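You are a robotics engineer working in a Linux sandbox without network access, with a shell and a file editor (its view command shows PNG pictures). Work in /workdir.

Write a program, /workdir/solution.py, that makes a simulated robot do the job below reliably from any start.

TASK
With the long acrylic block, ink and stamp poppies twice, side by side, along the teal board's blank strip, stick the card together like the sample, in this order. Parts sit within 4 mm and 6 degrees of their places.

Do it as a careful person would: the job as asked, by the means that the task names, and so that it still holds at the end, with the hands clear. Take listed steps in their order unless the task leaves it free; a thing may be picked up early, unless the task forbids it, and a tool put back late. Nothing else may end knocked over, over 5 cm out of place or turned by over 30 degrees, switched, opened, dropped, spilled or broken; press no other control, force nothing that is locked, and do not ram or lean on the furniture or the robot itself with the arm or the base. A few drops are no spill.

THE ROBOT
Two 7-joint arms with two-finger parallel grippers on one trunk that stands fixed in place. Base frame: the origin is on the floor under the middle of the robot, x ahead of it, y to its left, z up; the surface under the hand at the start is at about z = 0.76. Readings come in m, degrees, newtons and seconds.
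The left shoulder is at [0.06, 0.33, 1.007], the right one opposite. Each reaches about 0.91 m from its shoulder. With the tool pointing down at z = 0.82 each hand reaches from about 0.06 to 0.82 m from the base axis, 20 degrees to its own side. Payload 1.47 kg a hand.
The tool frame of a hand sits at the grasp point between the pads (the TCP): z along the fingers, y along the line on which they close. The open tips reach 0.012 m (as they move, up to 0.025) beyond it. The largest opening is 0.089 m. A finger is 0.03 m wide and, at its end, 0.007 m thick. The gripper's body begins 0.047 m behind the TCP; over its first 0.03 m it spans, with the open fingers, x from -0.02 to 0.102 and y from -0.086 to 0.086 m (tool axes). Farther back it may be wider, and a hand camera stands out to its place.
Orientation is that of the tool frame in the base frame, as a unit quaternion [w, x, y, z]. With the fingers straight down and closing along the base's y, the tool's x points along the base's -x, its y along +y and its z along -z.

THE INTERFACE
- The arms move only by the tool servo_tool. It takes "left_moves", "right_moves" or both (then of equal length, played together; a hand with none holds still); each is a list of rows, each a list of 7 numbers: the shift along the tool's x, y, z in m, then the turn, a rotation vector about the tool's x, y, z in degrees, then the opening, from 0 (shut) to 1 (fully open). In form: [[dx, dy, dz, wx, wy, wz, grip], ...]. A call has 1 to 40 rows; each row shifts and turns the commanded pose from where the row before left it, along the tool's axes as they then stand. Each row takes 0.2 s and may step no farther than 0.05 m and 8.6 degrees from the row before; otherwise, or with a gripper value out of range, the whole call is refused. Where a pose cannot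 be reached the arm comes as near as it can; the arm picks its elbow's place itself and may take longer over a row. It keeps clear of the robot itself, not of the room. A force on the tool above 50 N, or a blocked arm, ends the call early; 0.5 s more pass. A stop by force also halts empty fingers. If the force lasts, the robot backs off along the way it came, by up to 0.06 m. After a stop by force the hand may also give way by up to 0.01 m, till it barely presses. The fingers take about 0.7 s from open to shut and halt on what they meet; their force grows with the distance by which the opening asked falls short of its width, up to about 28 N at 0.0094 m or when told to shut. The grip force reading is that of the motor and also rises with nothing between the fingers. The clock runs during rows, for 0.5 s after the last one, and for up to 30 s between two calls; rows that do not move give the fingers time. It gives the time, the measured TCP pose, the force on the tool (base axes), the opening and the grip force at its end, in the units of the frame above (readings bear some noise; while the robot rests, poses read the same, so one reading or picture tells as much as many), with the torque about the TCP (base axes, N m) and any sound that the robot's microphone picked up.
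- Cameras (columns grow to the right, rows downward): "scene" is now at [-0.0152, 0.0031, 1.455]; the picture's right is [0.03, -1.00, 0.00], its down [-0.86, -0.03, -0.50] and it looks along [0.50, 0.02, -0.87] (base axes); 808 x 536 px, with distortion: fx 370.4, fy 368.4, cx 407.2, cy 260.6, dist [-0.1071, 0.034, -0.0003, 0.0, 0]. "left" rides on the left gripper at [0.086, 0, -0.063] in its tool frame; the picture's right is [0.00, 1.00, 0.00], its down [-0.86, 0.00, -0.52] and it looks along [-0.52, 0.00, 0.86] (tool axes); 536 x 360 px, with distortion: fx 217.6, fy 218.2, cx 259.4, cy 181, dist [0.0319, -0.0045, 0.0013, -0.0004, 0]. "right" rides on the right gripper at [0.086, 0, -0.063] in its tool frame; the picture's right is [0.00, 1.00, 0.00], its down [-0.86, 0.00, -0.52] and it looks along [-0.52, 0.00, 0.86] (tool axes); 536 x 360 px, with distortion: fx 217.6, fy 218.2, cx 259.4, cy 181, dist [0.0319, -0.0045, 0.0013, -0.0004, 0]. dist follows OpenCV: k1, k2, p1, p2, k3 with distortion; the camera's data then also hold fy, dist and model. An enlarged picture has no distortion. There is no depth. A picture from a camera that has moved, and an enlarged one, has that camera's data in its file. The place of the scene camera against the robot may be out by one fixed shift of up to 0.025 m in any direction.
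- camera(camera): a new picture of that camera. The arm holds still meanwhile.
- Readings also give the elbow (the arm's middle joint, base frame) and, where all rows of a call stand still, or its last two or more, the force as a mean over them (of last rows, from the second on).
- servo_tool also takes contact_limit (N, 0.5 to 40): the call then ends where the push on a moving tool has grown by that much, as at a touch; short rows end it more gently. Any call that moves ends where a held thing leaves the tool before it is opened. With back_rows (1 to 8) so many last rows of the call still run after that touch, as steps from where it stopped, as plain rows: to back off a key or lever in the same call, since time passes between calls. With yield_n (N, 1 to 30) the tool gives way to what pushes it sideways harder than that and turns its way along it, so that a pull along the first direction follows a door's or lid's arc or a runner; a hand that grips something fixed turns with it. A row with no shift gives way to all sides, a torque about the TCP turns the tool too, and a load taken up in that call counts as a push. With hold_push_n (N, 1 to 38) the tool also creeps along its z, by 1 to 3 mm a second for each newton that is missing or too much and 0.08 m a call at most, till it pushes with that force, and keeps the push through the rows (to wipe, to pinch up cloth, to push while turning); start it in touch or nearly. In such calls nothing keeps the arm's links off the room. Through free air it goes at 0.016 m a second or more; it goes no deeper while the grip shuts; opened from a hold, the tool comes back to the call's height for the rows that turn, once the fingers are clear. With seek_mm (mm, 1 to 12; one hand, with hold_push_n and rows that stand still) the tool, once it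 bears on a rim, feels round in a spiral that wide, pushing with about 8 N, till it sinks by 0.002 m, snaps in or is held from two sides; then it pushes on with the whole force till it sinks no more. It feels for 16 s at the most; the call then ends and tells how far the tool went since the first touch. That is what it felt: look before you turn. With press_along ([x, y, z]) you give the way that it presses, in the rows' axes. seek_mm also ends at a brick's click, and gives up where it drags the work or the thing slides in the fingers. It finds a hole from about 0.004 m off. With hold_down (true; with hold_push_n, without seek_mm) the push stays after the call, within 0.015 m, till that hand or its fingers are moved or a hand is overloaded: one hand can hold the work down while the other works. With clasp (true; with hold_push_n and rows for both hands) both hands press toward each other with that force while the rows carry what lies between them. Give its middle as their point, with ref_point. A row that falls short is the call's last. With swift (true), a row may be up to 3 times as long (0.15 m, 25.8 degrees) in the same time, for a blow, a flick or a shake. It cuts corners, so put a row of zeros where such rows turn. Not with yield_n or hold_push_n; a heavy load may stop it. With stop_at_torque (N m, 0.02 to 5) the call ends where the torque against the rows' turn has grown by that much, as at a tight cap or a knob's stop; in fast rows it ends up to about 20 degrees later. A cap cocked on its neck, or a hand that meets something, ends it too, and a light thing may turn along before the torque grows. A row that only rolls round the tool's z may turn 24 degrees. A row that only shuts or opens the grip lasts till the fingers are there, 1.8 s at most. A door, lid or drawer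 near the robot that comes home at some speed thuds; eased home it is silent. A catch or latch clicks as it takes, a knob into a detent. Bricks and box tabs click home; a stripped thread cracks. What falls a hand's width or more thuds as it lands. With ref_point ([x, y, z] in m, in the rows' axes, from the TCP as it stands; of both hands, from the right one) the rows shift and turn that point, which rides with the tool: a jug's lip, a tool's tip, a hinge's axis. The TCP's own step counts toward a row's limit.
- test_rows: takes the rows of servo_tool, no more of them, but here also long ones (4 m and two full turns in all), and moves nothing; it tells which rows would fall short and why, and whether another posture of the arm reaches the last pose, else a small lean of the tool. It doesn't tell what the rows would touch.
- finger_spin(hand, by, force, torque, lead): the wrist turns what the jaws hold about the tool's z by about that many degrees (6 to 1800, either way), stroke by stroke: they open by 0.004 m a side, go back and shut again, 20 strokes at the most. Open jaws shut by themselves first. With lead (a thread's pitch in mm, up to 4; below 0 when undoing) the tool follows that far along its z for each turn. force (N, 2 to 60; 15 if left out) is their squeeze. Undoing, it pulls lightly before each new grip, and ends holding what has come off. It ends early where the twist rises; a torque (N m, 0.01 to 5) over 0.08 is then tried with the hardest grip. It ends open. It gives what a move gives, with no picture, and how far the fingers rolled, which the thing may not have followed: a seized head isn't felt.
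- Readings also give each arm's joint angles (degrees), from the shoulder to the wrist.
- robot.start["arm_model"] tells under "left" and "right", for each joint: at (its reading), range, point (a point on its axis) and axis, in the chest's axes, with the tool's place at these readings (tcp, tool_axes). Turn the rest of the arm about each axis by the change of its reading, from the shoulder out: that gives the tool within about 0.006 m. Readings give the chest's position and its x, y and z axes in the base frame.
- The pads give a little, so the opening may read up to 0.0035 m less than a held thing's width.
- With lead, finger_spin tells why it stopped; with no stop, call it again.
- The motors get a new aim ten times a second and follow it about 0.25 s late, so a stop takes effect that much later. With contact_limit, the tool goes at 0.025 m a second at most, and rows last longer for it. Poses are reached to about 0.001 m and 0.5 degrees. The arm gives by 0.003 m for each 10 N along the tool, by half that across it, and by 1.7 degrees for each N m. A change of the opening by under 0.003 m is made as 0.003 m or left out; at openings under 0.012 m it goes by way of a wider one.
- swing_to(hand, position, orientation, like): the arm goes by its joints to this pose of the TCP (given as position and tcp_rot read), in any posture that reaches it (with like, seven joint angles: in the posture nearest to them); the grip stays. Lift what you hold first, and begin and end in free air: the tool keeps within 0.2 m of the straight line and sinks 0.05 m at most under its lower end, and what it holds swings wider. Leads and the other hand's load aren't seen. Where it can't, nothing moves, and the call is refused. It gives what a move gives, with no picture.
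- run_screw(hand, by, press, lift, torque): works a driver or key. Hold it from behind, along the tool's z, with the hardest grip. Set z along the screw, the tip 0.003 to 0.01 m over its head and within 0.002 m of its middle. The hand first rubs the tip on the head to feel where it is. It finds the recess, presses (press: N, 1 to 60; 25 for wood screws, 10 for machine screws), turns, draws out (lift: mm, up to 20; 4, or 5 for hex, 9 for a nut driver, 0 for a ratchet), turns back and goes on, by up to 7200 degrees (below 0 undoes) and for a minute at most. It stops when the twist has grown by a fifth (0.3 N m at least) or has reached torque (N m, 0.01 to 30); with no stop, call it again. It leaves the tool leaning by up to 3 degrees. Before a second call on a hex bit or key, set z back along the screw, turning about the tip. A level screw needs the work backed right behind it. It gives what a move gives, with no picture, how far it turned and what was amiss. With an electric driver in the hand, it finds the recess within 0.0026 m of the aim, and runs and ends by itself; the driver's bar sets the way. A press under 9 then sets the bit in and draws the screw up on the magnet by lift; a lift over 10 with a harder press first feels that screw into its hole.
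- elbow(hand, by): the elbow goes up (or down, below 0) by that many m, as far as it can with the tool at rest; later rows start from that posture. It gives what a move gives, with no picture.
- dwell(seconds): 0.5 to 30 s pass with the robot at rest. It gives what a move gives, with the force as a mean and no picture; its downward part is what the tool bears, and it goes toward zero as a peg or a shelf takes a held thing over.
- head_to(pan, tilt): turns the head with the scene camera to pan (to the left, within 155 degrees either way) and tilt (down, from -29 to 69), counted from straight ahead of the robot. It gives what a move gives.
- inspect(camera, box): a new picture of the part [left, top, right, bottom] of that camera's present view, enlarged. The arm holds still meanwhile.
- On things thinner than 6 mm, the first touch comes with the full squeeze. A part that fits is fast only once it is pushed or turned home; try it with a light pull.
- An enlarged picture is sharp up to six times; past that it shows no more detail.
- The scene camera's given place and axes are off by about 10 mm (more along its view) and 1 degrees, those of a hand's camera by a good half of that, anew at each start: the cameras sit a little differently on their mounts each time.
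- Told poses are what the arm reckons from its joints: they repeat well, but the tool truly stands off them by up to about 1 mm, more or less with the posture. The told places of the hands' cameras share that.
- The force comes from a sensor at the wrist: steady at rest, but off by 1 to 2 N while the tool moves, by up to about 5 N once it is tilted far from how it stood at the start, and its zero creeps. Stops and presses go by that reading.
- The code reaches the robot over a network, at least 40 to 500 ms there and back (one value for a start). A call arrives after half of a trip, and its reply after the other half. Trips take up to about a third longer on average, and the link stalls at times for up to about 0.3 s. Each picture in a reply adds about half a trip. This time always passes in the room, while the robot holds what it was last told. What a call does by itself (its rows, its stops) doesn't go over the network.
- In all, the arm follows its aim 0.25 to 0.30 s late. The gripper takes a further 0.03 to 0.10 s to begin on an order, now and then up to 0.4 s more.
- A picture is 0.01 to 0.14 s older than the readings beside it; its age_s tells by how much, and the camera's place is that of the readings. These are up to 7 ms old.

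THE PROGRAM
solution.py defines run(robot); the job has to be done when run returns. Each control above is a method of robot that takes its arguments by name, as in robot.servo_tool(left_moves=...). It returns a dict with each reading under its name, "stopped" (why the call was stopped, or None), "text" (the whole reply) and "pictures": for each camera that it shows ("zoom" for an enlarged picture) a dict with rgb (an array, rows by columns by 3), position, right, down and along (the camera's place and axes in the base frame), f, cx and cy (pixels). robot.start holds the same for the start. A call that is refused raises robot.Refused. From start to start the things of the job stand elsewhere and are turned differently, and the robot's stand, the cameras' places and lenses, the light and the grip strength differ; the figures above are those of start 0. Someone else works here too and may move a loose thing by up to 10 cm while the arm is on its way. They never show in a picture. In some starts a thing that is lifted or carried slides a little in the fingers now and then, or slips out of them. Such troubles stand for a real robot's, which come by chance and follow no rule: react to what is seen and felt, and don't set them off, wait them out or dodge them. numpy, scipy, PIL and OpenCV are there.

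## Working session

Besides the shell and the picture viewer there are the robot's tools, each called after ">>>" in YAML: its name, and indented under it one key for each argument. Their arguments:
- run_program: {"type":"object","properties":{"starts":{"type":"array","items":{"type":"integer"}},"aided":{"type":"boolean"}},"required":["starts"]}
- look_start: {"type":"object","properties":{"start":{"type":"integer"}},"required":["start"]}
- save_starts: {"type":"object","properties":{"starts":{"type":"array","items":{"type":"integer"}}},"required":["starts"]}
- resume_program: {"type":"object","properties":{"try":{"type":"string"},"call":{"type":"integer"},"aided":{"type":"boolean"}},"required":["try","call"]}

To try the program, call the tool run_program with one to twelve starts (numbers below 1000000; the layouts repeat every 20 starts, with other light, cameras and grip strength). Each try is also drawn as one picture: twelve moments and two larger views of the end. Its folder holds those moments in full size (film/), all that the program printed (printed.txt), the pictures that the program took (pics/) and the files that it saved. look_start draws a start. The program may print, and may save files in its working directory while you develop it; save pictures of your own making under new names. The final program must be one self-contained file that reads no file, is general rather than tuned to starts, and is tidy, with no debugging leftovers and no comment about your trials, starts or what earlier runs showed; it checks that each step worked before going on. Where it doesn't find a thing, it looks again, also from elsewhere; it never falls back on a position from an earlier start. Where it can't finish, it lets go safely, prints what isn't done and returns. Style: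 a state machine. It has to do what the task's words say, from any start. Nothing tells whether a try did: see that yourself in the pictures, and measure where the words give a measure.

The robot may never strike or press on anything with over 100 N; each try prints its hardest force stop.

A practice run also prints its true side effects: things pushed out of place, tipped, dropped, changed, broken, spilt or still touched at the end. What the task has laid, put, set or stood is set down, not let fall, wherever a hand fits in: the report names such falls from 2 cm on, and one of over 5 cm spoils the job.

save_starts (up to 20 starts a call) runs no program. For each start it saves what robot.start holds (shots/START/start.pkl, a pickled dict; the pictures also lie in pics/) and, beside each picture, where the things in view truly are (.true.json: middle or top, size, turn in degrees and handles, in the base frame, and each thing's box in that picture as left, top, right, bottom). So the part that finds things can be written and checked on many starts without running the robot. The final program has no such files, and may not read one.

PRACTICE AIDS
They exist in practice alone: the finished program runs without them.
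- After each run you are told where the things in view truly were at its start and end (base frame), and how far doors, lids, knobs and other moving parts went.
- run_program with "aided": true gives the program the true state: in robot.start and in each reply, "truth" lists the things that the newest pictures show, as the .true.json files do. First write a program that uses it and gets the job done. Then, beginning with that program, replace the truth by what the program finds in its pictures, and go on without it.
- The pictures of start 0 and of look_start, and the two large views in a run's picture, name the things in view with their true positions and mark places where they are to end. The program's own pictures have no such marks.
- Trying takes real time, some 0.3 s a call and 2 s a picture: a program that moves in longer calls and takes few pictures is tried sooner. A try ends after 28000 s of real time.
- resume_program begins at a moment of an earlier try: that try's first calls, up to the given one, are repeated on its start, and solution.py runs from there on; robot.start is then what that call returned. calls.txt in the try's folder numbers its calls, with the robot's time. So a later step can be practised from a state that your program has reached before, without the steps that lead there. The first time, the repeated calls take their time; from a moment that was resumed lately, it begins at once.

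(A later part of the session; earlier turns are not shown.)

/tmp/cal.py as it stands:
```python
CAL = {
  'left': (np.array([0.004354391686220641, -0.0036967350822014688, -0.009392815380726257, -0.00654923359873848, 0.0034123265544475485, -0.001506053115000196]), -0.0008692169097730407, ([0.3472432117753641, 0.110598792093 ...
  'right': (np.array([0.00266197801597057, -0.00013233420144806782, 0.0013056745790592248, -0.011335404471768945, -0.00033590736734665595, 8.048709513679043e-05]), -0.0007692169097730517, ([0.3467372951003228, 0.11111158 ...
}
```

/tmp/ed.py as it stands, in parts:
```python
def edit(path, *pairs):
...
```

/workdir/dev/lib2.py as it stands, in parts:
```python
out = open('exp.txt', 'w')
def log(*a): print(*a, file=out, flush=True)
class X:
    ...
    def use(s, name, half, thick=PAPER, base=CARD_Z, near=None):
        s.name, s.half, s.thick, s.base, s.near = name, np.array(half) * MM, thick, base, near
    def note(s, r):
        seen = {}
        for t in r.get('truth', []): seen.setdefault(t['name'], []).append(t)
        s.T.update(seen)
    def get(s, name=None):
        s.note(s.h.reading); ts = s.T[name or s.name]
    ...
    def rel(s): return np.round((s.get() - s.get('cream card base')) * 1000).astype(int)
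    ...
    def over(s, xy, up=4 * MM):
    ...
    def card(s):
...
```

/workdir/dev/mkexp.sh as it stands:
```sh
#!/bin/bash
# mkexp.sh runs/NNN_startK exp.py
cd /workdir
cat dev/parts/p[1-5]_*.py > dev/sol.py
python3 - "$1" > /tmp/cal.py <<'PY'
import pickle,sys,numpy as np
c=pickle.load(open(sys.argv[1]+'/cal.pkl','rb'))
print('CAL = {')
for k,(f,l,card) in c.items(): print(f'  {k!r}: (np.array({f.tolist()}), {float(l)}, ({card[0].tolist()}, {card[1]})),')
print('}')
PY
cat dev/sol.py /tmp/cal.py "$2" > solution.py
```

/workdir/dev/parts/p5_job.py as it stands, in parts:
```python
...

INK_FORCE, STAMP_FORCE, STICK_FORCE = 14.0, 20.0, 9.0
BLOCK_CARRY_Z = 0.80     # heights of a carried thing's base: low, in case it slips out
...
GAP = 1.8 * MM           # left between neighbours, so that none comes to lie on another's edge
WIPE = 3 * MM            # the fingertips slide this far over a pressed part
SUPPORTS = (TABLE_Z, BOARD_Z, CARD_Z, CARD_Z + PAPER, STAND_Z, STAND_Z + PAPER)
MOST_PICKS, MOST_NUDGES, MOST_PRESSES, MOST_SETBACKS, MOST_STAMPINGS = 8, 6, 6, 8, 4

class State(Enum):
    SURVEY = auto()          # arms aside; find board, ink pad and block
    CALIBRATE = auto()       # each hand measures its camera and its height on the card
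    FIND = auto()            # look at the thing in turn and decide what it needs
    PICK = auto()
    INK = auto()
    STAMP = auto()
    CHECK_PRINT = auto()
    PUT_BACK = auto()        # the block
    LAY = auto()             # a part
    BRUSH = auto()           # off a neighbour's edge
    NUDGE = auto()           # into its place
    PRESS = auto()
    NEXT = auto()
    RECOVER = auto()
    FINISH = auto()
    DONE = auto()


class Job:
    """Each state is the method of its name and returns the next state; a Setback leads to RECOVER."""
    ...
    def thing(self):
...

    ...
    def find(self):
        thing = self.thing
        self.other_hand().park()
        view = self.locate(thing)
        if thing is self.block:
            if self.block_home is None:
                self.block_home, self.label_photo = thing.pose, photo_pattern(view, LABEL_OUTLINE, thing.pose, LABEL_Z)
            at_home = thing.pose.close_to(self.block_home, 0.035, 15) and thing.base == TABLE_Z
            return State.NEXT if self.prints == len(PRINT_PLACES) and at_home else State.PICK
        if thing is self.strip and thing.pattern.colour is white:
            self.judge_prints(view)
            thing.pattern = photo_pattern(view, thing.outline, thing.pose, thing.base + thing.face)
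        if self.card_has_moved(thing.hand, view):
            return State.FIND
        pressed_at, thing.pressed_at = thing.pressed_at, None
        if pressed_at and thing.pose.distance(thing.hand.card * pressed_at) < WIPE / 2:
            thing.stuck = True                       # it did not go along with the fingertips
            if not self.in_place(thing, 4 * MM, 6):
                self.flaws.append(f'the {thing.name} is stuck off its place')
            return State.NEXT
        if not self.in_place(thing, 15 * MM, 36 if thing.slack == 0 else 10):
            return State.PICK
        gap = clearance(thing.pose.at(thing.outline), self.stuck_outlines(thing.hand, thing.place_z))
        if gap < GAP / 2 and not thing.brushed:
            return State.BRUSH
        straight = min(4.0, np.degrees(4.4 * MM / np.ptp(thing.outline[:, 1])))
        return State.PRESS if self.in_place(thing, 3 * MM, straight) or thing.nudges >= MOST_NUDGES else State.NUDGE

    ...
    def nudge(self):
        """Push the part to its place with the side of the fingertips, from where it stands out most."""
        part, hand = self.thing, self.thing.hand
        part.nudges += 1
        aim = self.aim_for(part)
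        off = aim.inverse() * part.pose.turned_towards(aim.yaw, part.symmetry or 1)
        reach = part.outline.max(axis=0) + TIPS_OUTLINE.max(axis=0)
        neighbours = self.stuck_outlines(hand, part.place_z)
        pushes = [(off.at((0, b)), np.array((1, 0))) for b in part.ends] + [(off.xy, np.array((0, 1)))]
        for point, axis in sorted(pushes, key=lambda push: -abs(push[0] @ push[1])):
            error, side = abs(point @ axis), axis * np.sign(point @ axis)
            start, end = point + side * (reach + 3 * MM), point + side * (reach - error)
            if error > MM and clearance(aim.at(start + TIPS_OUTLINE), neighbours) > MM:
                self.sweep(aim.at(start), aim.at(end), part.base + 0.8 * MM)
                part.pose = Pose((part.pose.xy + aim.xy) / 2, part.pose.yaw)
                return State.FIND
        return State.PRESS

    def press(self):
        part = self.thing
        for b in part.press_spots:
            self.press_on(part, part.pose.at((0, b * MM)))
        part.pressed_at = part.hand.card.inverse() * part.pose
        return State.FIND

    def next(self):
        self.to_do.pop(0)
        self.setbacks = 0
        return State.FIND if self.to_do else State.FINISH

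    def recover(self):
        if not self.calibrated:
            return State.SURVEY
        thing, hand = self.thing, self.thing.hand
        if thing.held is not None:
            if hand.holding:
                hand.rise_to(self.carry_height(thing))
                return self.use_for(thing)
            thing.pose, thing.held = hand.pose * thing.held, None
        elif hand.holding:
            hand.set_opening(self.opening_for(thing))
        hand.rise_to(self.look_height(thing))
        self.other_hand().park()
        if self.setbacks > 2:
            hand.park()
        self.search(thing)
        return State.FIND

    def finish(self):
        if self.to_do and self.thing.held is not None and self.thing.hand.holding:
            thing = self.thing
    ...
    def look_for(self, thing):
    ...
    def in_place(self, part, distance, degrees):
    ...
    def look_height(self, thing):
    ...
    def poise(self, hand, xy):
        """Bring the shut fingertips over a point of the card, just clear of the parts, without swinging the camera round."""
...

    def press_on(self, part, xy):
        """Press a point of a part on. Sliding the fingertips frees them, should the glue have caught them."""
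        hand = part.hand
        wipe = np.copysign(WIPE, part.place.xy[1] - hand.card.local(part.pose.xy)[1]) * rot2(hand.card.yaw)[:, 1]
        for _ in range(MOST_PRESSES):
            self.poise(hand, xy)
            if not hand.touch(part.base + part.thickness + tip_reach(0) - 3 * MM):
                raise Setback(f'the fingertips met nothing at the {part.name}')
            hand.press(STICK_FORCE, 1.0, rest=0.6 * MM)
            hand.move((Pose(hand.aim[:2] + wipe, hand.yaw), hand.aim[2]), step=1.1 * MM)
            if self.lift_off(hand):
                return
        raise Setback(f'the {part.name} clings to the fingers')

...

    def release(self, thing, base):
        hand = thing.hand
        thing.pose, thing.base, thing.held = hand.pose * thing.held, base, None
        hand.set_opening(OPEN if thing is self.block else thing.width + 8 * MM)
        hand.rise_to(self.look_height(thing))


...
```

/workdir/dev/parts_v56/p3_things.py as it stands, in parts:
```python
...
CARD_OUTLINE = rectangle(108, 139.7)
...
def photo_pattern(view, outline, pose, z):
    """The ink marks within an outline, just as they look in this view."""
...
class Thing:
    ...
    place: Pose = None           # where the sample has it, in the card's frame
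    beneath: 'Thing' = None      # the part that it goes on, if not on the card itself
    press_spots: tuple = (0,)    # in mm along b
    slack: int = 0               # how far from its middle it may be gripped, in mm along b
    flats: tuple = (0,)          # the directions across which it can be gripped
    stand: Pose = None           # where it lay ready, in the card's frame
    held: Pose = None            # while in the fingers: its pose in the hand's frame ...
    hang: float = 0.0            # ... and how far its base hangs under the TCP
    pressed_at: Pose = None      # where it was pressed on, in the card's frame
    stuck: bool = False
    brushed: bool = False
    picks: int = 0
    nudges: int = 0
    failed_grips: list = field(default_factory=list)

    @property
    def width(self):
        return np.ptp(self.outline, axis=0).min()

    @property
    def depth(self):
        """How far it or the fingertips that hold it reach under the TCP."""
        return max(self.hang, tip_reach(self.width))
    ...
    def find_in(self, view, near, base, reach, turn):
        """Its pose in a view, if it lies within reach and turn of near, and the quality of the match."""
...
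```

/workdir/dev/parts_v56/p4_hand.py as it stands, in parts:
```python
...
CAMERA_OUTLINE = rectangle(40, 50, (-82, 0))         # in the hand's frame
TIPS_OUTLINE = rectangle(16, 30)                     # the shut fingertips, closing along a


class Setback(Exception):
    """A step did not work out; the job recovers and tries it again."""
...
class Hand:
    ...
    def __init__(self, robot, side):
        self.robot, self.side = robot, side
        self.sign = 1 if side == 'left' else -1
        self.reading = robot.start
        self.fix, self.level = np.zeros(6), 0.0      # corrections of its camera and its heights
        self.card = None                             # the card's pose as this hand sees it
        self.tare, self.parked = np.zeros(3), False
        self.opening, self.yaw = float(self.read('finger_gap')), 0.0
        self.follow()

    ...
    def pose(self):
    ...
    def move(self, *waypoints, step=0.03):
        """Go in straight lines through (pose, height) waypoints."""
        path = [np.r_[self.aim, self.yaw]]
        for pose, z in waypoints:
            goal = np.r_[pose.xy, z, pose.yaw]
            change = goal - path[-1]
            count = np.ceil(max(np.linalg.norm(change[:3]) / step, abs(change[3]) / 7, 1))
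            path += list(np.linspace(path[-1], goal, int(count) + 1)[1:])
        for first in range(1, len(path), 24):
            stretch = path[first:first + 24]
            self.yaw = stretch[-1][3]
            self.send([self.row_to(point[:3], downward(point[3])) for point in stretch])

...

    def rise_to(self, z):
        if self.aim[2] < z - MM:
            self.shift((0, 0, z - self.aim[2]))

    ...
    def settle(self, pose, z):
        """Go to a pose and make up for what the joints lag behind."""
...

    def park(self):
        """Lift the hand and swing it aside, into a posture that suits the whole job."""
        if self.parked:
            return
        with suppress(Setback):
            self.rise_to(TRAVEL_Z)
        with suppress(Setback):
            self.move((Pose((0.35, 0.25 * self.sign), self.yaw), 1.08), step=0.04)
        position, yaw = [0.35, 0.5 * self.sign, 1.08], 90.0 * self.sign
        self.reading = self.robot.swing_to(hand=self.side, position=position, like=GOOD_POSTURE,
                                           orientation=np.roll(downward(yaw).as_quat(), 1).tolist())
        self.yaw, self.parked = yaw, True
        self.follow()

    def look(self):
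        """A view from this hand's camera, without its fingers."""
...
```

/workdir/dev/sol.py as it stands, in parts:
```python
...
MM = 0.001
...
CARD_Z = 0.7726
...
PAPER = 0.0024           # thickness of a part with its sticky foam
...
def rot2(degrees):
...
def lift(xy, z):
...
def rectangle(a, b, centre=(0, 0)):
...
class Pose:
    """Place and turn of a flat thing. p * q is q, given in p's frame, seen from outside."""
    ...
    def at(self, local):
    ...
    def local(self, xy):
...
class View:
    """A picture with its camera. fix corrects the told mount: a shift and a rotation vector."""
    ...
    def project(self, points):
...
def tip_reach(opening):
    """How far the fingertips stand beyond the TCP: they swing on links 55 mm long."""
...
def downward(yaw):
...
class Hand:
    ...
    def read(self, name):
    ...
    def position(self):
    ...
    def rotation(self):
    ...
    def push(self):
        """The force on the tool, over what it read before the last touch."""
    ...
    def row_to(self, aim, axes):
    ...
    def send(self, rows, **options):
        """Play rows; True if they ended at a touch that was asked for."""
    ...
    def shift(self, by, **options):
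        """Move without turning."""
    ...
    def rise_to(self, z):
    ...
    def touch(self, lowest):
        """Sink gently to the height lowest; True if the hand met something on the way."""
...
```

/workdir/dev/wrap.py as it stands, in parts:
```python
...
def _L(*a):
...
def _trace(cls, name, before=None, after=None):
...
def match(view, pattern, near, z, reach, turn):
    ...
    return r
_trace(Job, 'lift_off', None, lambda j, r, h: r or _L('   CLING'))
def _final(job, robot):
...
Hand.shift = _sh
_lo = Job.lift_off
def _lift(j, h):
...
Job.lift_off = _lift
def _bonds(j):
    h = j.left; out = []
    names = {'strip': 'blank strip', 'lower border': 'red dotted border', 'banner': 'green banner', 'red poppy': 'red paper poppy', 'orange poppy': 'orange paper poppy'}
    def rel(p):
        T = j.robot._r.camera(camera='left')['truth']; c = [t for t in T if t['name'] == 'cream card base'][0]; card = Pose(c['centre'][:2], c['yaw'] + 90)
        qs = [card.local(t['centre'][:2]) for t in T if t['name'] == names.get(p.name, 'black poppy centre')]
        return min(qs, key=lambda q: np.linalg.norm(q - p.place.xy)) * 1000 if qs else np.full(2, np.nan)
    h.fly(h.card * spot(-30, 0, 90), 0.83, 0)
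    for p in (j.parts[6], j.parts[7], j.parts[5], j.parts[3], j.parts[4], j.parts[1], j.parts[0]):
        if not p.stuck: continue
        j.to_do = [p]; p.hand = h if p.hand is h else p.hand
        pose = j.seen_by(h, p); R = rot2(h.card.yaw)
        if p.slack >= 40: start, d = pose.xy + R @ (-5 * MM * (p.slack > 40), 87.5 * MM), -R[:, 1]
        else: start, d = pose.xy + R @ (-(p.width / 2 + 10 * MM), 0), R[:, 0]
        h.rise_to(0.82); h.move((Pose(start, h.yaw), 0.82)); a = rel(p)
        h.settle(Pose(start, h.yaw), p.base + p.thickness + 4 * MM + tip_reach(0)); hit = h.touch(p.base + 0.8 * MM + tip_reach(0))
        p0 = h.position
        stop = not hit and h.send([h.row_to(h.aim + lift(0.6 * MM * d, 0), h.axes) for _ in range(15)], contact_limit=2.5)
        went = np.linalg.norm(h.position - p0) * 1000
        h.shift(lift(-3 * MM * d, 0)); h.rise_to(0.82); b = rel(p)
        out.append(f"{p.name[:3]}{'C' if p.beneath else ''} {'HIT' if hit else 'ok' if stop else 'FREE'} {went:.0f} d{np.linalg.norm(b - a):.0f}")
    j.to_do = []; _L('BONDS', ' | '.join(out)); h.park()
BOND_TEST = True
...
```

```bash
cd /workdir; sed -n '/^def run/,$p' dev/exp15.py; sed -n '/^def lean/,/^def run/p' dev/exp15.py | head -40; head -c 2500 runs/055_start12/exp.txt; ls runs/056_start14/pics | tail -8
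```

```text
def run(robot):
    job, h = setup(robot); rng = np.random.default_rng(3); top = CARD_Z + PAPER; h.set_opening(0); T = tip_reach(0)
    def goto(p, ax, n=None, **k):
        rv = (h.axes.inv() * ax).as_rotvec(); a0, p0 = h.axes, h.aim
        n = n or int(max(1, np.ceil(np.degrees(np.linalg.norm(rv)) / 6), np.ceil(np.linalg.norm(p - p0) / 0.03)))
        return h.send([h.row_to(p0 + (p - p0) * i / n, a0 * Rotation.from_rotvec(rv * i / n)) for i in range(1, n + 1)], **k)
    for label, lean, edge, fast in (('flat slow', (0, 0), (0, 0), 0), ('y15 slow', (0, 15), (-15, 0), 0), ('y15 fast', (0, 15), (-15, 0), 1), ('x10 fast', (10, 0), (0, 7.5), 1), ('flat fast', (0, 0), (0, 0), 1)):
        ax = downward(90) * Rotation.from_euler('xy', lean, degrees=True); e = np.array([edge[0] * MM, edge[1] * MM, T])
        if ax.apply(e * (1, -1, 1))[2] < ax.apply(e)[2]: e = e * (1, -1, 1)
        h.rise_to(0.815); F, clings = [], []
        for k in range(28):
            name = ('red paper', 'orange paper')[k % 2]
            p = np.r_[tr(h.reading, name)[:2] * MM + rng.uniform(-1, 1, 2) * MM, top] - ax.apply(e)
            goto(p + (0, 0, 4 * MM), ax)
            if fast: h.touch(p[2] - 3 * MM); goto(h.aim - (0, 0, 1.2 * MM), ax, 2)
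            else:
                h.tare = h.read('force'); h.send([h.row_to(p + (0, 0, d * MM), ax) for d in (2, 1, *np.arange(0.7, -1.3, -0.2))])
            F.append(round(float(h.push[2]), 1)); low = h.aim
            goto(p + (0, 0, 4 * MM), ax); s = tr(h.reading, name)
            for j in range(4):
                if s[2] <= 775: break
                clings.append((k, j, s.tolist())); goto(low + (0, 0, 0.4 * MM), ax, 3); goto(h.aim + (0, (-1) ** j * 3 * MM, 0), ax, 3); goto(h.aim + (0, 0, 4.6 * MM), ax); s = tr(h.reading, name)
        log(label, 'F', F[:8], 'clings', clings, 'end', tr(h.reading, 'red paper'), tr(h.reading, 'orange paper'), tr(h.reading, 'cream'))
flat slow F [2.3, 3.0, 2.5, 2.4, 2.2, 3.1, 3.0, 2.9] clings [(11, 0, [256, 9, 776, -91, 1]), (27, 0, [256, 9, 777, -91, 1])] end [254  42 774 -78   0] [256   9 774 -91   0] [295  60 772 -90   0]
y15 slow F [5.0, 4.8, 4.6, 4.2, 4.7, 7.0, 8.4, 5.9] clings [] end [256 107 774 -90   0] [257 -14 774 -93   1] [296  64 772 -90   0]
745_left.json
745_left.png
754_left.json
754_left.png
756_left.json
756_left.png
762_left.json
762_left.png
```

```bash
cd /workdir/dev; cat >> lib2.py <<'EOF'
    def goto(s, p, ax, n=None, **k):
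        h = s.h; rv = (h.axes.inv() * ax).as_rotvec(); a0, p0 = h.axes, h.aim
        n = n or int(max(1, np.ceil(np.degrees(np.linalg.norm(rv)) / 6), np.ceil(np.linalg.norm(p - p0) / 0.03)))
        return h.send([h.row_to(p0 + (p - p0) * i / n, a0 * Rotation.from_rotvec(rv * i / n)) for i in range(1, n + 1)], **k)
EOF
cat lib2.py - > exp23.py <<'EOF'
def run(robot):
    x = X(robot, 'left', 'blank strip', (28.5, 70)); h = x.h; T = tip_reach(0); top = CARD_Z + PAPER
    xy = h.card.at((0.005, 0)); x.over(xy)
    for lean in ((0, 0), (0, 5), (0, 10), (0, 15), (0, 25), (0, -5), (0, -10), (0, -20), (5, 0), (10, 0), (20, 0), (-5, 0), (-10, 0), (-20, 0)):
        ax = downward(90) * Rotation.from_euler('xy', lean, degrees=True)
        p = np.r_[xy, top] - ax.apply((0, 0, T))
        x.goto(p + (0, 0, 14 * MM), ax); x.goto(p + (0, 0, 10 * MM), ax)
        hit = h.touch(p[2] - 3 * MM); h.shift((0, 0, -0.6 * MM)); r = robot.dwell(seconds=0.5); h.reading = r
        tip = h.position + h.rotation.apply((0, 0, T)); e = (h.rotation * downward(90).inv()).as_rotvec(degrees=True)
        log(lean, hit, 'tip middle above top', round((tip[2] - top) * 1000, 2), 'F', np.round(h.push, 1), 'T', h.read('ft_torque'), 'lean', np.round(e, 1))
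        h.shift((0, 0, 8 * MM))
        if lean in ((0, 0), (0, 25)):
            whole = View(robot.camera(camera='scene')['pictures']['scene']); c = whole.project(tip)
            robot.inspect(camera='scene', box=[int(c[0] - 40), int(c[1] - 45), int(c[0] + 40), int(c[1] + 15)])
    robot.camera(camera='left')
EOF
./mkexp.sh runs/056_start14 dev/exp23.py
```

```text
(no output)
```

>>> resume_program:
  try: "056_start14"
  call: 631
  aided: true

```text
start 14: the program ran to its end; ended at 799 s after 93 calls; force stops 0; side effects: none; picture: runs/061_start14/film.png
truly, at the start (base frame, m): long acrylic block middle [0.617, -0.267, 0.772], turned 63.0 degrees; blank strip middle [0.337, -0.062, 0.78], turned -90.0 degrees; red dotted border middle [0.415, -0.062, 0.78], turned -90.0 degrees; red dotted border middle [0.457, -0.062, 0.78], turned -90.0 degrees; green banner middle [0.453, 0.27, 0.78], turned -90.0 degrees; red paper poppy middle [0.393, 0.308, 0.78], turned -90.0 degrees; orange paper poppy middle [0.393, 0.236, 0.78], turned -90.0 degrees; black poppy centre middle [0.329, 0.308, 0.781], turned -90.0 degrees; black poppy centre middle [0.329, 0.236, 0.781], turned -90.0 degrees; sample card easel middle [0.454, 0.11, 0.831], turned -90.0 degrees; teal layout board middle [0.385, 0.11, 0.769], turned -90.0 degrees; black ink pad middle [0.384, -0.232, 0.769], turned -1.0 degrees; cream card base middle [0.345, 0.11, 0.772], turned -90.0 degrees; poppy field cling stamp middle [0.617, -0.267, 0.762], turned -117.0 degrees; dragonfly cling stamp middle [0.696, 0.298, 0.767], turned -79.0 degrees; grid paper middle [0.686, 0.148, 0.763], its own corners [[0.547, 0.364, 0.763], [0.546, -0.068, 0.763], [0.825, -0.069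, 0.763], [0.826, 0.363, 0.763]], 100% lying open
truly, at the end (base frame, m): long acrylic block middle [0.616, -0.267, 0.772], turned 64.0 degrees; blank strip middle [0.36, 0.111, 0.774], turned -91.0 degrees; red dotted border middle [0.324, 0.11, 0.774], turned -91.0 degrees; red dotted border middle [0.395, 0.11, 0.774], turned -91.0 degrees; green banner middle [0.306, 0.141, 0.774], turned -90.0 degrees; red paper poppy middle [0.303, 0.089, 0.774], turned -89.0 degrees; orange paper poppy middle [0.304, 0.056, 0.774], turned -90.0 degrees; black poppy centre middle [0.306, 0.088, 0.777], turned -90.0 degrees; black poppy centre middle [0.306, 0.058, 0.777], turned -91.0 degrees; cream card base middle [0.346, 0.11, 0.772], turned -90.0 degrees; teal layout board middle [0.386, 0.11, 0.769], turned -90.0 degrees; sample card easel middle [0.454, 0.11, 0.831], turned -90.0 degrees; stamp cleaner spray trigger middle [0.548, -0.57, 0.94], turned to -0.0 degrees (shut 0.0, open 20.0); grid paper middle [0.686, 0.148, 0.763], its own corners [[0.547, 0.364, 0.763], [0.546, -0.068, 0.763], [0.825, -0.069, 0.763], [0.826, 0.363, 0.763]], 100% lying open; stamp cleaner spray middle [0.575, -0.585, 0.872], turned -30.0 degrees; black ink pad middle [0.383, -0.231, 0.769], turned -1.0 degrees
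truly, parts that move: stamp cleaner spray trigger turns from 0 (shut) to 20 (open) degrees: -0 at the start, -0 to -0 on the way, -0 at the end
```

```bash
cd /workdir; d=$(ls -d runs/* | tail -1); cat $d/exp.txt; ls $d/pics | grep png | tail -8
```

```text
(0, 0) True tip middle above top -0.4 F [-0.8  0.8  2.4] T [-0.02  0.02  0.  ] lean [ 0.1 -0.1  0.2]
(0, 5) True tip middle above top 0.79 F [-0.5  0.7  2.4] T [0.04 0.01 0.01] lean [-4.8  0.2  0.1]
(0, 10) True tip middle above top 2.51 F [0.2 0.3 0.6] T [0.03 0.01 0.01] lean [-10.3  -0.2  -0.5]
(0, 15) True tip middle above top 3.78 F [ 0.  -1.4  2.5] T [-0.02 -0.01  0.01] lean [-15.1  -0.    0.4]
(0, 25) True tip middle above top 6.24 F [-0.1  0.4  0.8] T [-0.02 -0.04  0.02] lean [-24.8   0.   -0.1]
(0, -5) True tip middle above top 0.99 F [0.  0.  0.3] T [-0.03  0.01  0.01] lean [ 4.7  0.2 -0.1]
(0, -10) True tip middle above top 2.5 F [-0.1  0.6  0.8] T [-0.02  0.02  0.  ] lean [10.2 -0.3  0.4]
(0, -20) True tip middle above top 4.83 F [-0.4  1.   3. ] T [0.03 0.02 0.01] lean [20.  -0.  -0.2]
(5, 0) True tip middle above top 0.09 F [-0.2  0.1  1. ] T [-0.01  0.    0.01] lean [ 0.1 -4.9  0.2]
(10, 0) True tip middle above top 0.48 F [0.2 0.4 1.1] T [ 0.02 -0.01  0.02] lean [ 0.2 -9.9 -0.2]
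(20, 0) True tip middle above top 1.33 F [0.4 0.1 0.8] T [ 0.03 -0.05  0.03] lean [ -0.3 -20.    0.1]
(-5, 0) True tip middle above top 0.11 F [-0.3 -0.1  0.6] T [-0.03  0.    0.01] lean [0.1 5.3 0.1]
(-10, 0) True tip middle above top 0.48 F [-0.5  0.1  1.7] T [0.   0.02 0.  ] lean [0.2 9.9 0.1]
(-20, 0) True tip middle above top 0.99 F [ 0.1 -1.1  2.4] T [-0.07  0.07  0.01] lean [-0.2 19.8  0.1]
687_left.png
688_left.png
698_scene.png
699_zoom.png
724_scene.png
725_zoom.png
781_left.png
```

```bash
cd /workdir/dev; cat >> lib2.py <<'EOF'
    def series(s, label, lean, n, rng, depth=1.3, at=(0, 0)):
        h = s.h; T = tip_reach(0); top = s.base + s.thick
        ax = downward(90 * h.sign) * Rotation.from_euler('xy', lean, degrees=True)
        e = np.array([-15 * MM * np.sign(lean[1]), 4 * MM * np.sign(lean[0]), T])
        if ax.apply(e * (1, -1, 1))[2] < ax.apply(e)[2]: e = e * (1, -1, 1)
        def target(): return np.r_[s.get()[:2] + s.off + np.array(at) * MM, top] - ax.apply(e)
        h.rise_to(0.815); p = target(); s.goto(np.r_[p[:2], 0.815], ax); s.goto(p + (0, 0, 4 * MM), ax)
        h.touch(p[2] - 3 * MM); dz = h.position[2] - p[2]; F = round(float(h.push[2]), 1); h.shift((0, 0, 4 * MM))
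        p0, z0, clings, Fs = s.rel(), top - s.thick / 2, [], []
        for k in range(n):
            p = target() + np.r_[rng.uniform(-1, 1, 2) * MM, dz]
            rows = [h.row_to(p + (0, 0, d * MM), ax) for d in (4, 4, 2, 1, 0.3, -0.3, -0.8, -depth, -depth, -depth)]
            if k < 2: h.tare = h.read('force'); h.send(rows); Fs.append(np.round(h.push, 1).tolist()); rows = []
            h.send(rows + [h.row_to(p + (0, 0, d * MM), ax) for d in (0, 2, 3.5)])
            for j in range(5):
                if s.get()[2] - z0 < 1.7 * MM: break
                clings.append(k); s.goto(p - (0, 0, 0.5 * MM), ax, 3); s.goto(h.aim + (0, (-1) ** j * 3 * MM, 0), ax, 3); s.goto(h.aim + (0, 0, 4 * MM), ax)
        log(label, s.name[:12], lean, f'dz {dz*1000:.1f} F', Fs, 'clings', clings, 'moved', s.rel() - p0, s.card())
EOF
cat lib2.py - > exp24.py <<'EOF'
def run(robot):
    x = X(robot, 'left', 'blank strip', (28.5, 70)); h = x.h; rng = np.random.default_rng(1)
    x.over(h.card.at((-0.02, 0))); x.note(robot.camera(camera='left'))
    parts = [('black poppy centre', (6, 6), 5 * MM, CARD_Z + PAPER, (-40, -21)), ('green banner', (10, 32)), ('red dotted border', (5, 70), PAPER, CARD_Z, (-20, 0)), ('blank strip', (28.5, 70))]
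    for lean in ((8, 0), (0, 10), (8, 8), (0, 0)):
        for part in parts:
            x.use(*part); x.series('', lean, 25, rng, at=(0, 20) if 'border' in part[0] else (0, 0))
EOF
./mkexp.sh runs/056_start14 dev/exp24.py
```

```text
(no output)
```

>>> resume_program:
  try: "056_start14"
  call: 631
  aided: true

```text
start 14: the program ran to its end; ended at 2114 s after 525 calls; force stops 0; side effects: none; picture: runs/062_start14/film.png
truly, at the start (base frame, m): long acrylic block middle [0.617, -0.267, 0.772], turned 63.0 degrees; blank strip middle [0.337, -0.062, 0.78], turned -90.0 degrees; red dotted border middle [0.415, -0.062, 0.78], turned -90.0 degrees; red dotted border middle [0.457, -0.062, 0.78], turned -90.0 degrees; green banner middle [0.453, 0.27, 0.78], turned -90.0 degrees; red paper poppy middle [0.393, 0.308, 0.78], turned -90.0 degrees; orange paper poppy middle [0.393, 0.236, 0.78], turned -90.0 degrees; black poppy centre middle [0.329, 0.308, 0.781], turned -90.0 degrees; black poppy centre middle [0.329, 0.236, 0.781], turned -90.0 degrees; sample card easel middle [0.454, 0.11, 0.831], turned -90.0 degrees; teal layout board middle [0.385, 0.11, 0.769], turned -90.0 degrees; black ink pad middle [0.384, -0.232, 0.769], turned -1.0 degrees; cream card base middle [0.345, 0.11, 0.772], turned -90.0 degrees; poppy field cling stamp middle [0.617, -0.267, 0.762], turned -117.0 degrees; dragonfly cling stamp middle [0.696, 0.298, 0.767], turned -79.0 degrees; grid paper middle [0.686, 0.148, 0.763], its own corners [[0.547, 0.364, 0.763], [0.546, -0.068, 0.763], [0.825, -0.069, 0.763], [0.826, 0.363, 0.763]], 100% lying open
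truly, at the end (base frame, m): long acrylic block middle [0.616, -0.267, 0.772], turned 64.0 degrees; blank strip middle [0.36, 0.11, 0.774], turned -91.0 degrees; red dotted border middle [0.324, 0.11, 0.774], turned -91.0 degrees; red dotted border middle [0.395, 0.11, 0.774], turned -91.0 degrees; green banner middle [0.307, 0.141, 0.774], turned -90.0 degrees; red paper poppy middle [0.303, 0.089, 0.774], turned -89.0 degrees; orange paper poppy middle [0.304, 0.056, 0.774], turned -90.0 degrees; black poppy centre middle [0.306, 0.088, 0.777], turned -90.0 degrees; black poppy centre middle [0.306, 0.058, 0.777], turned -91.0 degrees; cream card base middle [0.346, 0.11, 0.772], turned -90.0 degrees; teal layout board middle [0.386, 0.11, 0.769], turned -90.0 degrees; sample card easel middle [0.455, 0.11, 0.831], turned -90.0 degrees; stamp cleaner spray trigger middle [0.548, -0.57, 0.94], turned to -0.0 degrees (shut 0.0, open 20.0); grid paper middle [0.686, 0.148, 0.763], its own corners [[0.547, 0.364, 0.763], [0.546, -0.068, 0.763], [0.825, -0.069, 0.763], [0.826, 0.363, 0.763]], 100% lying open; stamp cleaner spray middle [0.575, -0.585, 0.872], turned -30.0 degrees; white card strip middle [0.702, 0.145, 0.765], its own corners [[0.675, 0.216, 0.766], [0.672, 0.076, 0.765], [0.729, 0.075, 0.765], [0.732, 0.214, 0.766]], 100% lying open
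truly, parts that move: stamp cleaner spray trigger turns from 0 (shut) to 20 (open) degrees: -0 at the start, -0 to -0 on the way, -0 at the end
```

```bash
cd /workdir; d=$(ls -d runs/* | tail -1); cat $d/exp.txt
```

```text
 black poppy  (8, 0) dz -0.5 F [[-0.4, 0.7, 2.7], [-0.9, 0.4, 2.2]] clings [] moved [ 0 -1  0] card [0 0] z772 t0
 green banner (8, 0) dz -0.2 F [[-0.5, 0.9, 3.5], [-0.4, 0.7, 3.0]] clings [] moved [0 0 0] card [0 0] z772 t0
 red dotted b (8, 0) dz -0.2 F [[-0.6, 1.2, 2.4], [-0.7, 0.8, 3.1]] clings [] moved [0 0 0] card [0 0] z772 t0
 blank strip (8, 0) dz -0.4 F [[-0.4, 0.7, 2.8], [-0.5, 0.5, 2.4]] clings [] moved [0 1 0] card [0 0] z772 t0
 black poppy  (0, 10) dz -0.5 F [[0.0, 0.2, 3.3], [-0.3, 0.4, 2.9]] clings [22] moved [0 0 0] card [0 0] z772 t0
 green banner (0, 10) dz -0.2 F [[-0.5, 0.5, 2.9], [-0.4, 0.3, 2.9]] clings [] moved [0 0 0] card [0 0] z772 t0
 red dotted b (0, 10) dz -0.3 F [[-0.8, 0.3, 3.1], [-0.5, 0.7, 2.6]] clings [] moved [0 0 0] card [0 0] z772 t0
 blank strip (0, 10) dz -0.2 F [[-0.4, 0.4, 2.8], [-0.6, 0.0, 2.6]] clings [] moved [0 1 0] card [0 0] z772 t0
 black poppy  (8, 8) dz -0.2 F [[-0.4, 0.2, 2.9], [-0.5, 0.3, 3.4]] clings [] moved [ 0 -1  0] card [0 0] z772 t0
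 green banner (8, 8) dz -0.2 F [[-0.7, 0.5, 3.0], [-0.9, 0.0, 3.2]] clings [] moved [0 0 0] card [0 0] z772 t0
 red dotted b (8, 8) dz -0.3 F [[-0.7, 0.8, 2.9], [-0.4, 0.8, 3.4]] clings [] moved [0 0 0] card [0 0] z772 t0
 blank strip (8, 8) dz -0.4 F [[-0.4, 0.8, 3.2], [0.0, 0.8, 3.6]] clings [] moved [0 1 0] card [0 0] z772 t0
 black poppy  (0, 0) dz -0.4 F [[-0.6, 0.9, 3.1], [-0.7, 0.6, 2.8]] clings [8] moved [0 1 0] card [0 0] z772 t0
 green banner (0, 0) dz -0.3 F [[-0.6, 1.3, 3.3], [-0.4, 0.5, 2.7]] clings [] moved [0 0 0] card [0 0] z772 t0
 red dotted b (0, 0) dz -0.1 F [[-0.3, 0.3, 3.2], [-0.6, 0.7, 2.7]] clings [] moved [0 0 0] card [0 0] z772 t0
 blank strip (0, 0) dz -0.2 F [[-1.3, 0.8, 3.2], [-0.6, 0.1, 2.6]] clings [] moved [0 0 0] card [0 0] z772 t0
```

```bash
cd /workdir/dev; cat lib2.py - > exp25.py <<'EOF'
def run(robot):
    x = X(robot, 'left', 'blank strip', (28.5, 70)); h = x.h; rng = np.random.default_rng(2)
    x.over(h.card.at((-0.02, 0)), 12 * MM); x.note(robot.camera(camera='left'))
    parts = [('black poppy centre', (6, 6), 5 * MM, CARD_Z + PAPER, (-40, -52)), ('red paper poppy', (13, 13))]
    for lean, n in (((8, 0), 60), ((0, 0), 25)):
        for part in parts:
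            x.use(*part); x.series('', lean, n, rng, depth=2.6)
EOF
./mkexp.sh runs/056_start14 dev/exp25.py
```

```text
(no output)
```

>>> resume_program:
  try: "056_start14"
  call: 588
  aided: true

```text
start 14: the program ran to its end; ended at 1253 s after 209 calls; force stops 0; side effects: none; picture: runs/063_start14/film.png
truly, at the start (base frame, m): long acrylic block middle [0.617, -0.267, 0.772], turned 63.0 degrees; blank strip middle [0.337, -0.062, 0.78], turned -90.0 degrees; red dotted border middle [0.415, -0.062, 0.78], turned -90.0 degrees; red dotted border middle [0.457, -0.062, 0.78], turned -90.0 degrees; green banner middle [0.453, 0.27, 0.78], turned -90.0 degrees; red paper poppy middle [0.393, 0.308, 0.78], turned -90.0 degrees; orange paper poppy middle [0.393, 0.236, 0.78], turned -90.0 degrees; black poppy centre middle [0.329, 0.308, 0.781], turned -90.0 degrees; black poppy centre middle [0.329, 0.236, 0.781], turned -90.0 degrees; sample card easel middle [0.454, 0.11, 0.831], turned -90.0 degrees; teal layout board middle [0.385, 0.11, 0.769], turned -90.0 degrees; black ink pad middle [0.384, -0.232, 0.769], turned -1.0 degrees; cream card base middle [0.345, 0.11, 0.772], turned -90.0 degrees; poppy field cling stamp middle [0.617, -0.267, 0.762], turned -117.0 degrees; dragonfly cling stamp middle [0.696, 0.298, 0.767], turned -79.0 degrees; grid paper middle [0.686, 0.148, 0.763], its own corners [[0.547, 0.364, 0.763], [0.546, -0.068, 0.763], [0.825, -0.069, 0.763], [0.826, 0.363, 0.763]], 100% lying open
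truly, at the end (base frame, m): long acrylic block middle [0.616, -0.267, 0.772], turned 64.0 degrees; blank strip middle [0.36, 0.11, 0.774], turned -91.0 degrees; red dotted border middle [0.324, 0.109, 0.774], turned -91.0 degrees; red dotted border middle [0.395, 0.109, 0.774], turned -91.0 degrees; green banner middle [0.307, 0.141, 0.774], turned -89.0 degrees; red paper poppy middle [0.303, 0.09, 0.774], turned -90.0 degrees; orange paper poppy middle [0.304, 0.055, 0.774], turned -90.0 degrees; black poppy centre middle [0.33, 0.308, 0.781], turned -90.0 degrees; black poppy centre middle [0.306, 0.057, 0.777], turned -90.0 degrees; cream card base middle [0.346, 0.109, 0.772], turned -90.0 degrees; teal layout board middle [0.386, 0.11, 0.769], turned -90.0 degrees; sample card easel middle [0.454, 0.11, 0.831], turned -90.0 degrees; stamp cleaner spray trigger middle [0.548, -0.57, 0.94], turned to -0.0 degrees (shut 0.0, open 20.0); black ink pad middle [0.383, -0.231, 0.769], turned -1.0 degrees; stamp cleaner spray middle [0.575, -0.585, 0.872], turned -30.0 degrees; grid paper middle [0.686, 0.148, 0.763], its own corners [[0.547, 0.364, 0.763], [0.546, -0.068, 0.763], [0.825, -0.069, 0.763], [0.826, 0.363, 0.763]], 100% lying open
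truly, parts that move: plate of the stamping platform turns from 0 (shut) to 108 (open) degrees: -0.2 at the start, -0.2 to -0.2 on the way, -0.2 at the end; poppy stamp case lid turns from 0 (shut) to 184 (open) degrees: -0 at the start, -0 to -0 on the way, -0 at the end; stamp cleaner spray trigger turns from 0 (shut) to 20 (open) degrees: -0 at the start, -0 to -0 on the way, -0 at the end
```

```bash
cd /workdir; d=$(ls -d runs/* | tail -1); cat $d/exp.txt
```

```text
 black poppy  (8, 0) dz -0.4 F [[-2.0, 2.3, 6.5], [-1.4, 0.5, 5.8]] clings [] moved [-1  0  0] card [0 0] z772 t0
 red paper po (8, 0) dz -0.2 F [[-1.6, 1.9, 6.1], [-1.7, 1.5, 5.9]] clings [] moved [0 0 0] card [0 0] z772 t0
 black poppy  (0, 0) dz -0.4 F [[-2.0, 3.2, 8.5], [-2.7, 2.6, 8.4]] clings [] moved [0 0 0] card [ 0 -1] z772 t0
 red paper po (0, 0) dz -0.2 F [[-1.7, 2.9, 7.1], [-1.8, 2.7, 7.3]] clings [8] moved [0 0 0] card [ 0 -1] z772 t0
```

```bash
cd /workdir/dev/parts && PYTHONPATH=.. python3 - <<'EOF'
from ed import edit
edit('p3_things.py',
("""    pressed_at: Pose = None      # where it was pressed on, in the card's frame
""", ""),
("""    nudges: int = 0
""", """    nudges: int = 0
    wipes: int = 0
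"""))
edit('p4_hand.py',
("TIPS_OUTLINE = rectangle(16, 30)                     # the shut fingertips, closing along a\n",
 "TIPS_OUTLINE = rectangle(12, 30)                     # the shut fingertips, closing along a\n"
 "TIPS_EDGE = 4 * MM                                   # from their middle to the edge of their flat end\n"),
("        self.tare, self.parked = np.zeros(3), False\n", "        self.tare, self.parked, self.leaning = np.zeros(3), False, False\n"),
("""        \"\"\"Go in straight lines through (pose, height) waypoints.\"\"\"
""", """        \"\"\"Go upright in straight lines through (pose, height) waypoints.\"\"\"
        if self.leaning:
            self.lean(np.zeros(3))
"""),
("""    def rise_to(self, z):
""", """    def lean(self, turn):
        \"\"\"Tilt about the fingertips, by this rotation vector from upright.\"\"\"
        reach = (0, 0, tip_reach(self.opening))
        tips = self.aim + self.axes.apply(reach)
        goal = Rotation.from_rotvec(turn, degrees=True) * downward(self.yaw)
        halfway = Rotation.concatenate([self.axes, goal]).mean()
        self.leaning = True
        self.send([self.row_to(tips - axes.apply(reach), axes) for axes in (halfway, goal)])
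        self.leaning = bool(np.any(turn))

    def rise_to(self, z):
"""),
("""    def park(self):
""", """    def dab(self, force):
        \"\"\"From just above something, push it briefly with this force and rise again; True if it bore the push.\"\"\"
        down, up = [-3] + [-0.4] * 22, [0, 3, 3]
        rows = [self.row_to(self.aim + (0, 0, step * MM), self.axes) for step in down + up]
        return self.send(rows, contact_limit=force, back_rows=len(up))

    def park(self):
"""))
edit('p5_job.py',
("INK_FORCE, STAMP_FORCE, STICK_FORCE = 14.0, 20.0, 9.0", "INK_FORCE, STAMP_FORCE, STICK_FORCE = 14.0, 20.0, 7.0"),
("WIPE = 3 * MM            # the fingertips slide this far over a pressed part\n",
 "LEAN = 8.0               # of a hand that presses a part on: a finger's edge clings less than the flat tips\n"
 "WIPE = 3 * MM            # the fingertips slide this far to come off a part that clings to them\n"),
("MOST_NUDGES, MOST_PRESSES,", "MOST_NUDGES, MOST_WIPES,"),
("""    PRESS = auto()
""", """    PRESS = auto()
    WIPE_OFF = auto()        # the fingertips from a part that clings to them
"""),
(("        pressed_at, thing.pressed_at = ", "            if not self.in_place(thing, 4 * MM, 6):"),
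 "        if thing.stuck:\n"),
("reach + 3 * MM), point", "reach + 4 * MM), point"),
(("    def press(self):", "    def next(self):"), """    def press(self):
        part, hand = self.thing, self.thing.hand
        a_axis, b_axis = rot2(hand.card.yaw).T
        for b in part.press_spots:
            self.poise(hand, part.pose.at((0, b * MM)) + TIPS_EDGE * a_axis)
            hand.lean(lift(-LEAN * b_axis, 0))
            marks = self.marks_around(part)
            if not hand.dab(STICK_FORCE):
                raise Setback(f'the fingertips met nothing at the {part.name}')
            if not self.stays_behind(part, marks):
                return State.WIPE_OFF
        part.stuck = True
        return State.FIND

    def wipe_off(self):
        \"\"\"Set what clings to the fingertips down again, and slide them off it.\"\"\"
        part, hand = self.thing, self.thing.hand
        part.wipes += 1
        top = part.base + part.thickness + tip_reach(0)
        hand.shift((0, 0, top + 4 * MM - hand.aim[2]))
        if not hand.touch(top - 3 * MM):
            raise Setback(f'the fingertips met nothing at the {part.name}')
        hand.press(STICK_FORCE, 0.5, rest=0.6 * MM)
        for _ in range(3):
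            hand.shift(lift(rot2(hand.card.yaw) @ (0, (-1) ** part.wipes * WIPE / 3), 0))
        if part.wipes > MOST_WIPES:
            return State.FINISH
        marks = self.marks_around(part)
        hand.shift((0, 0, 6 * MM))
        return State.FIND if self.stays_behind(part, marks) else State.WIPE_OFF

"""),
(("    def press_on(self, part, xy):", "    def release(self, thing, base):"), """    def marks_around(self, part):
        \"\"\"How the card looks around the fingertips that are over a part.\"\"\"
        hand, corner = part.hand, CARD_OUTLINE.max(axis=0)
        around = np.clip(hand.card.local(hand.pose.xy) + rectangle(70, 70), -corner, corner)
        return photo_pattern(hand.look(), around, hand.card, CARD_Z + PAPER)

    def stays_behind(self, part, marks):
        \"\"\"With the fingertips just raised from a part: True if neither the card nor the part comes up with them.\"\"\"
        hand = part.hand
        view = hand.look()
        resting, *lifted = (match(view, marks, hand.card, CARD_Z + PAPER + rise * MM, 0.7 * MM, 0)[1]
                            for rise in (0, 3, 4.5, 6))
        if resting < max(lifted):
            return False
        hand.rise_to(self.look_height(part))
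        view, rise = self.look_for(part), hand.position[2] - tip_reach(0) - part.base - part.thickness
        resting, lifted = (part.find_in(view, part.pose, base, 8 * MM, 6)[1] for base in (part.base, part.base + rise))
        return resting > max(lifted, 0.5)

"""))
EOF
cd .. && python3 - <<'EOF'
s=open('wrap.py').read()
s=s.replace("_trace(Job, 'lift_off', None, lambda j, r, h: r or _L('   CLING'))", "_trace(Job, 'stays_behind', None, lambda j, r, p, m: r or _L('   CLING'))\n_trace(Hand, 'dab', None, lambda h, r, f: _L(f'   dab {r} tip {(h.position[2]-tip_reach(0))*1000:.1f} {(h.reading[\"stopped\"] or \"\")[:20]}'))")
a=s.index("_lo = Job.lift_off"); b=s.index("def _bonds")
s=s[:a]+s[b:]
a=s.index("        if p.slack >= 40: start"); b=s.index("    j.to_do = []; _L('BONDS'")
s=s[:a]+'''        if p.slack >= 40: start, d = pose.xy + R @ (-3 * MM * (p.slack > 40), 87 * MM), -R[:, 1]
        else: start, d = pose.xy + R @ (-(p.width / 2 + 8.5 * MM), 0), R[:, 0]
        h.rise_to(0.815); h.move((Pose(start, h.yaw), 0.815)); a = rel(p)
        h.settle(Pose(start, h.yaw), p.base + p.thickness + 4 * MM + tip_reach(0)); hit = h.touch(p.base + 1.2 * MM + tip_reach(0)); F = []
        h.shift(lift(1.5 * MM * d, 0))
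        for k in range(18 * (not hit)):
            h.shift(lift(0.35 * MM * d, 0)); F.append(round(float(-h.push[:2] @ d), 1))
            if F[-1] > 0.8: break
        h.shift(lift(-3 * MM * d, 0)); h.rise_to(0.815); b = rel(p)
        out.append(f"{p.name[:3]}{'C' if p.beneath else ''} {'HIT' if hit else 'ok' if F[-1] > 0.8 else 'FREE'} {len(F)} {max(F, default=0)} d{np.linalg.norm(b - a):.0f}")
'''+s[b:]
open('wrap.py','w').write(s)
EOF
./build.sh; grep -n "stuck" parts/p5_job.py | head -30
```

```text
1363 sol.py
113:        if thing.stuck:
115:                self.flaws.append(f'the {thing.name} is stuck off its place')
119:        gap = clearance(thing.pose.at(thing.outline), self.stuck_outlines(thing.hand, thing.place_z))
205:        if self.finger_room(part, hand.pose, self.stuck_outlines(hand)) < 5 * MM:
206:            hand.touch(CARD_Z + PAPER + MM + part.depth)             # the tips stay off the stuck parts
229:        neighbours = self.stuck_outlines(hand, part.place_z)
251:        part.stuck = True
309:        undone += [f'the {part.name} is not stuck on' for part in self.parts if not part.stuck]
311:        print('Not done: ' + '; '.join(undone) + '.' if undone else 'The card is stamped and stuck together.')
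542:    def stuck_outlines(self, hand, level=CARD_Z):
543:        """The outlines of the stuck parts that stand above a level."""
545:                if part.stuck and part.base + part.thickness > level + MM]
574:        """The part's place, eased away from the neighbours that are stuck already."""
579:        neighbours = self.stuck_outlines(hand)
```

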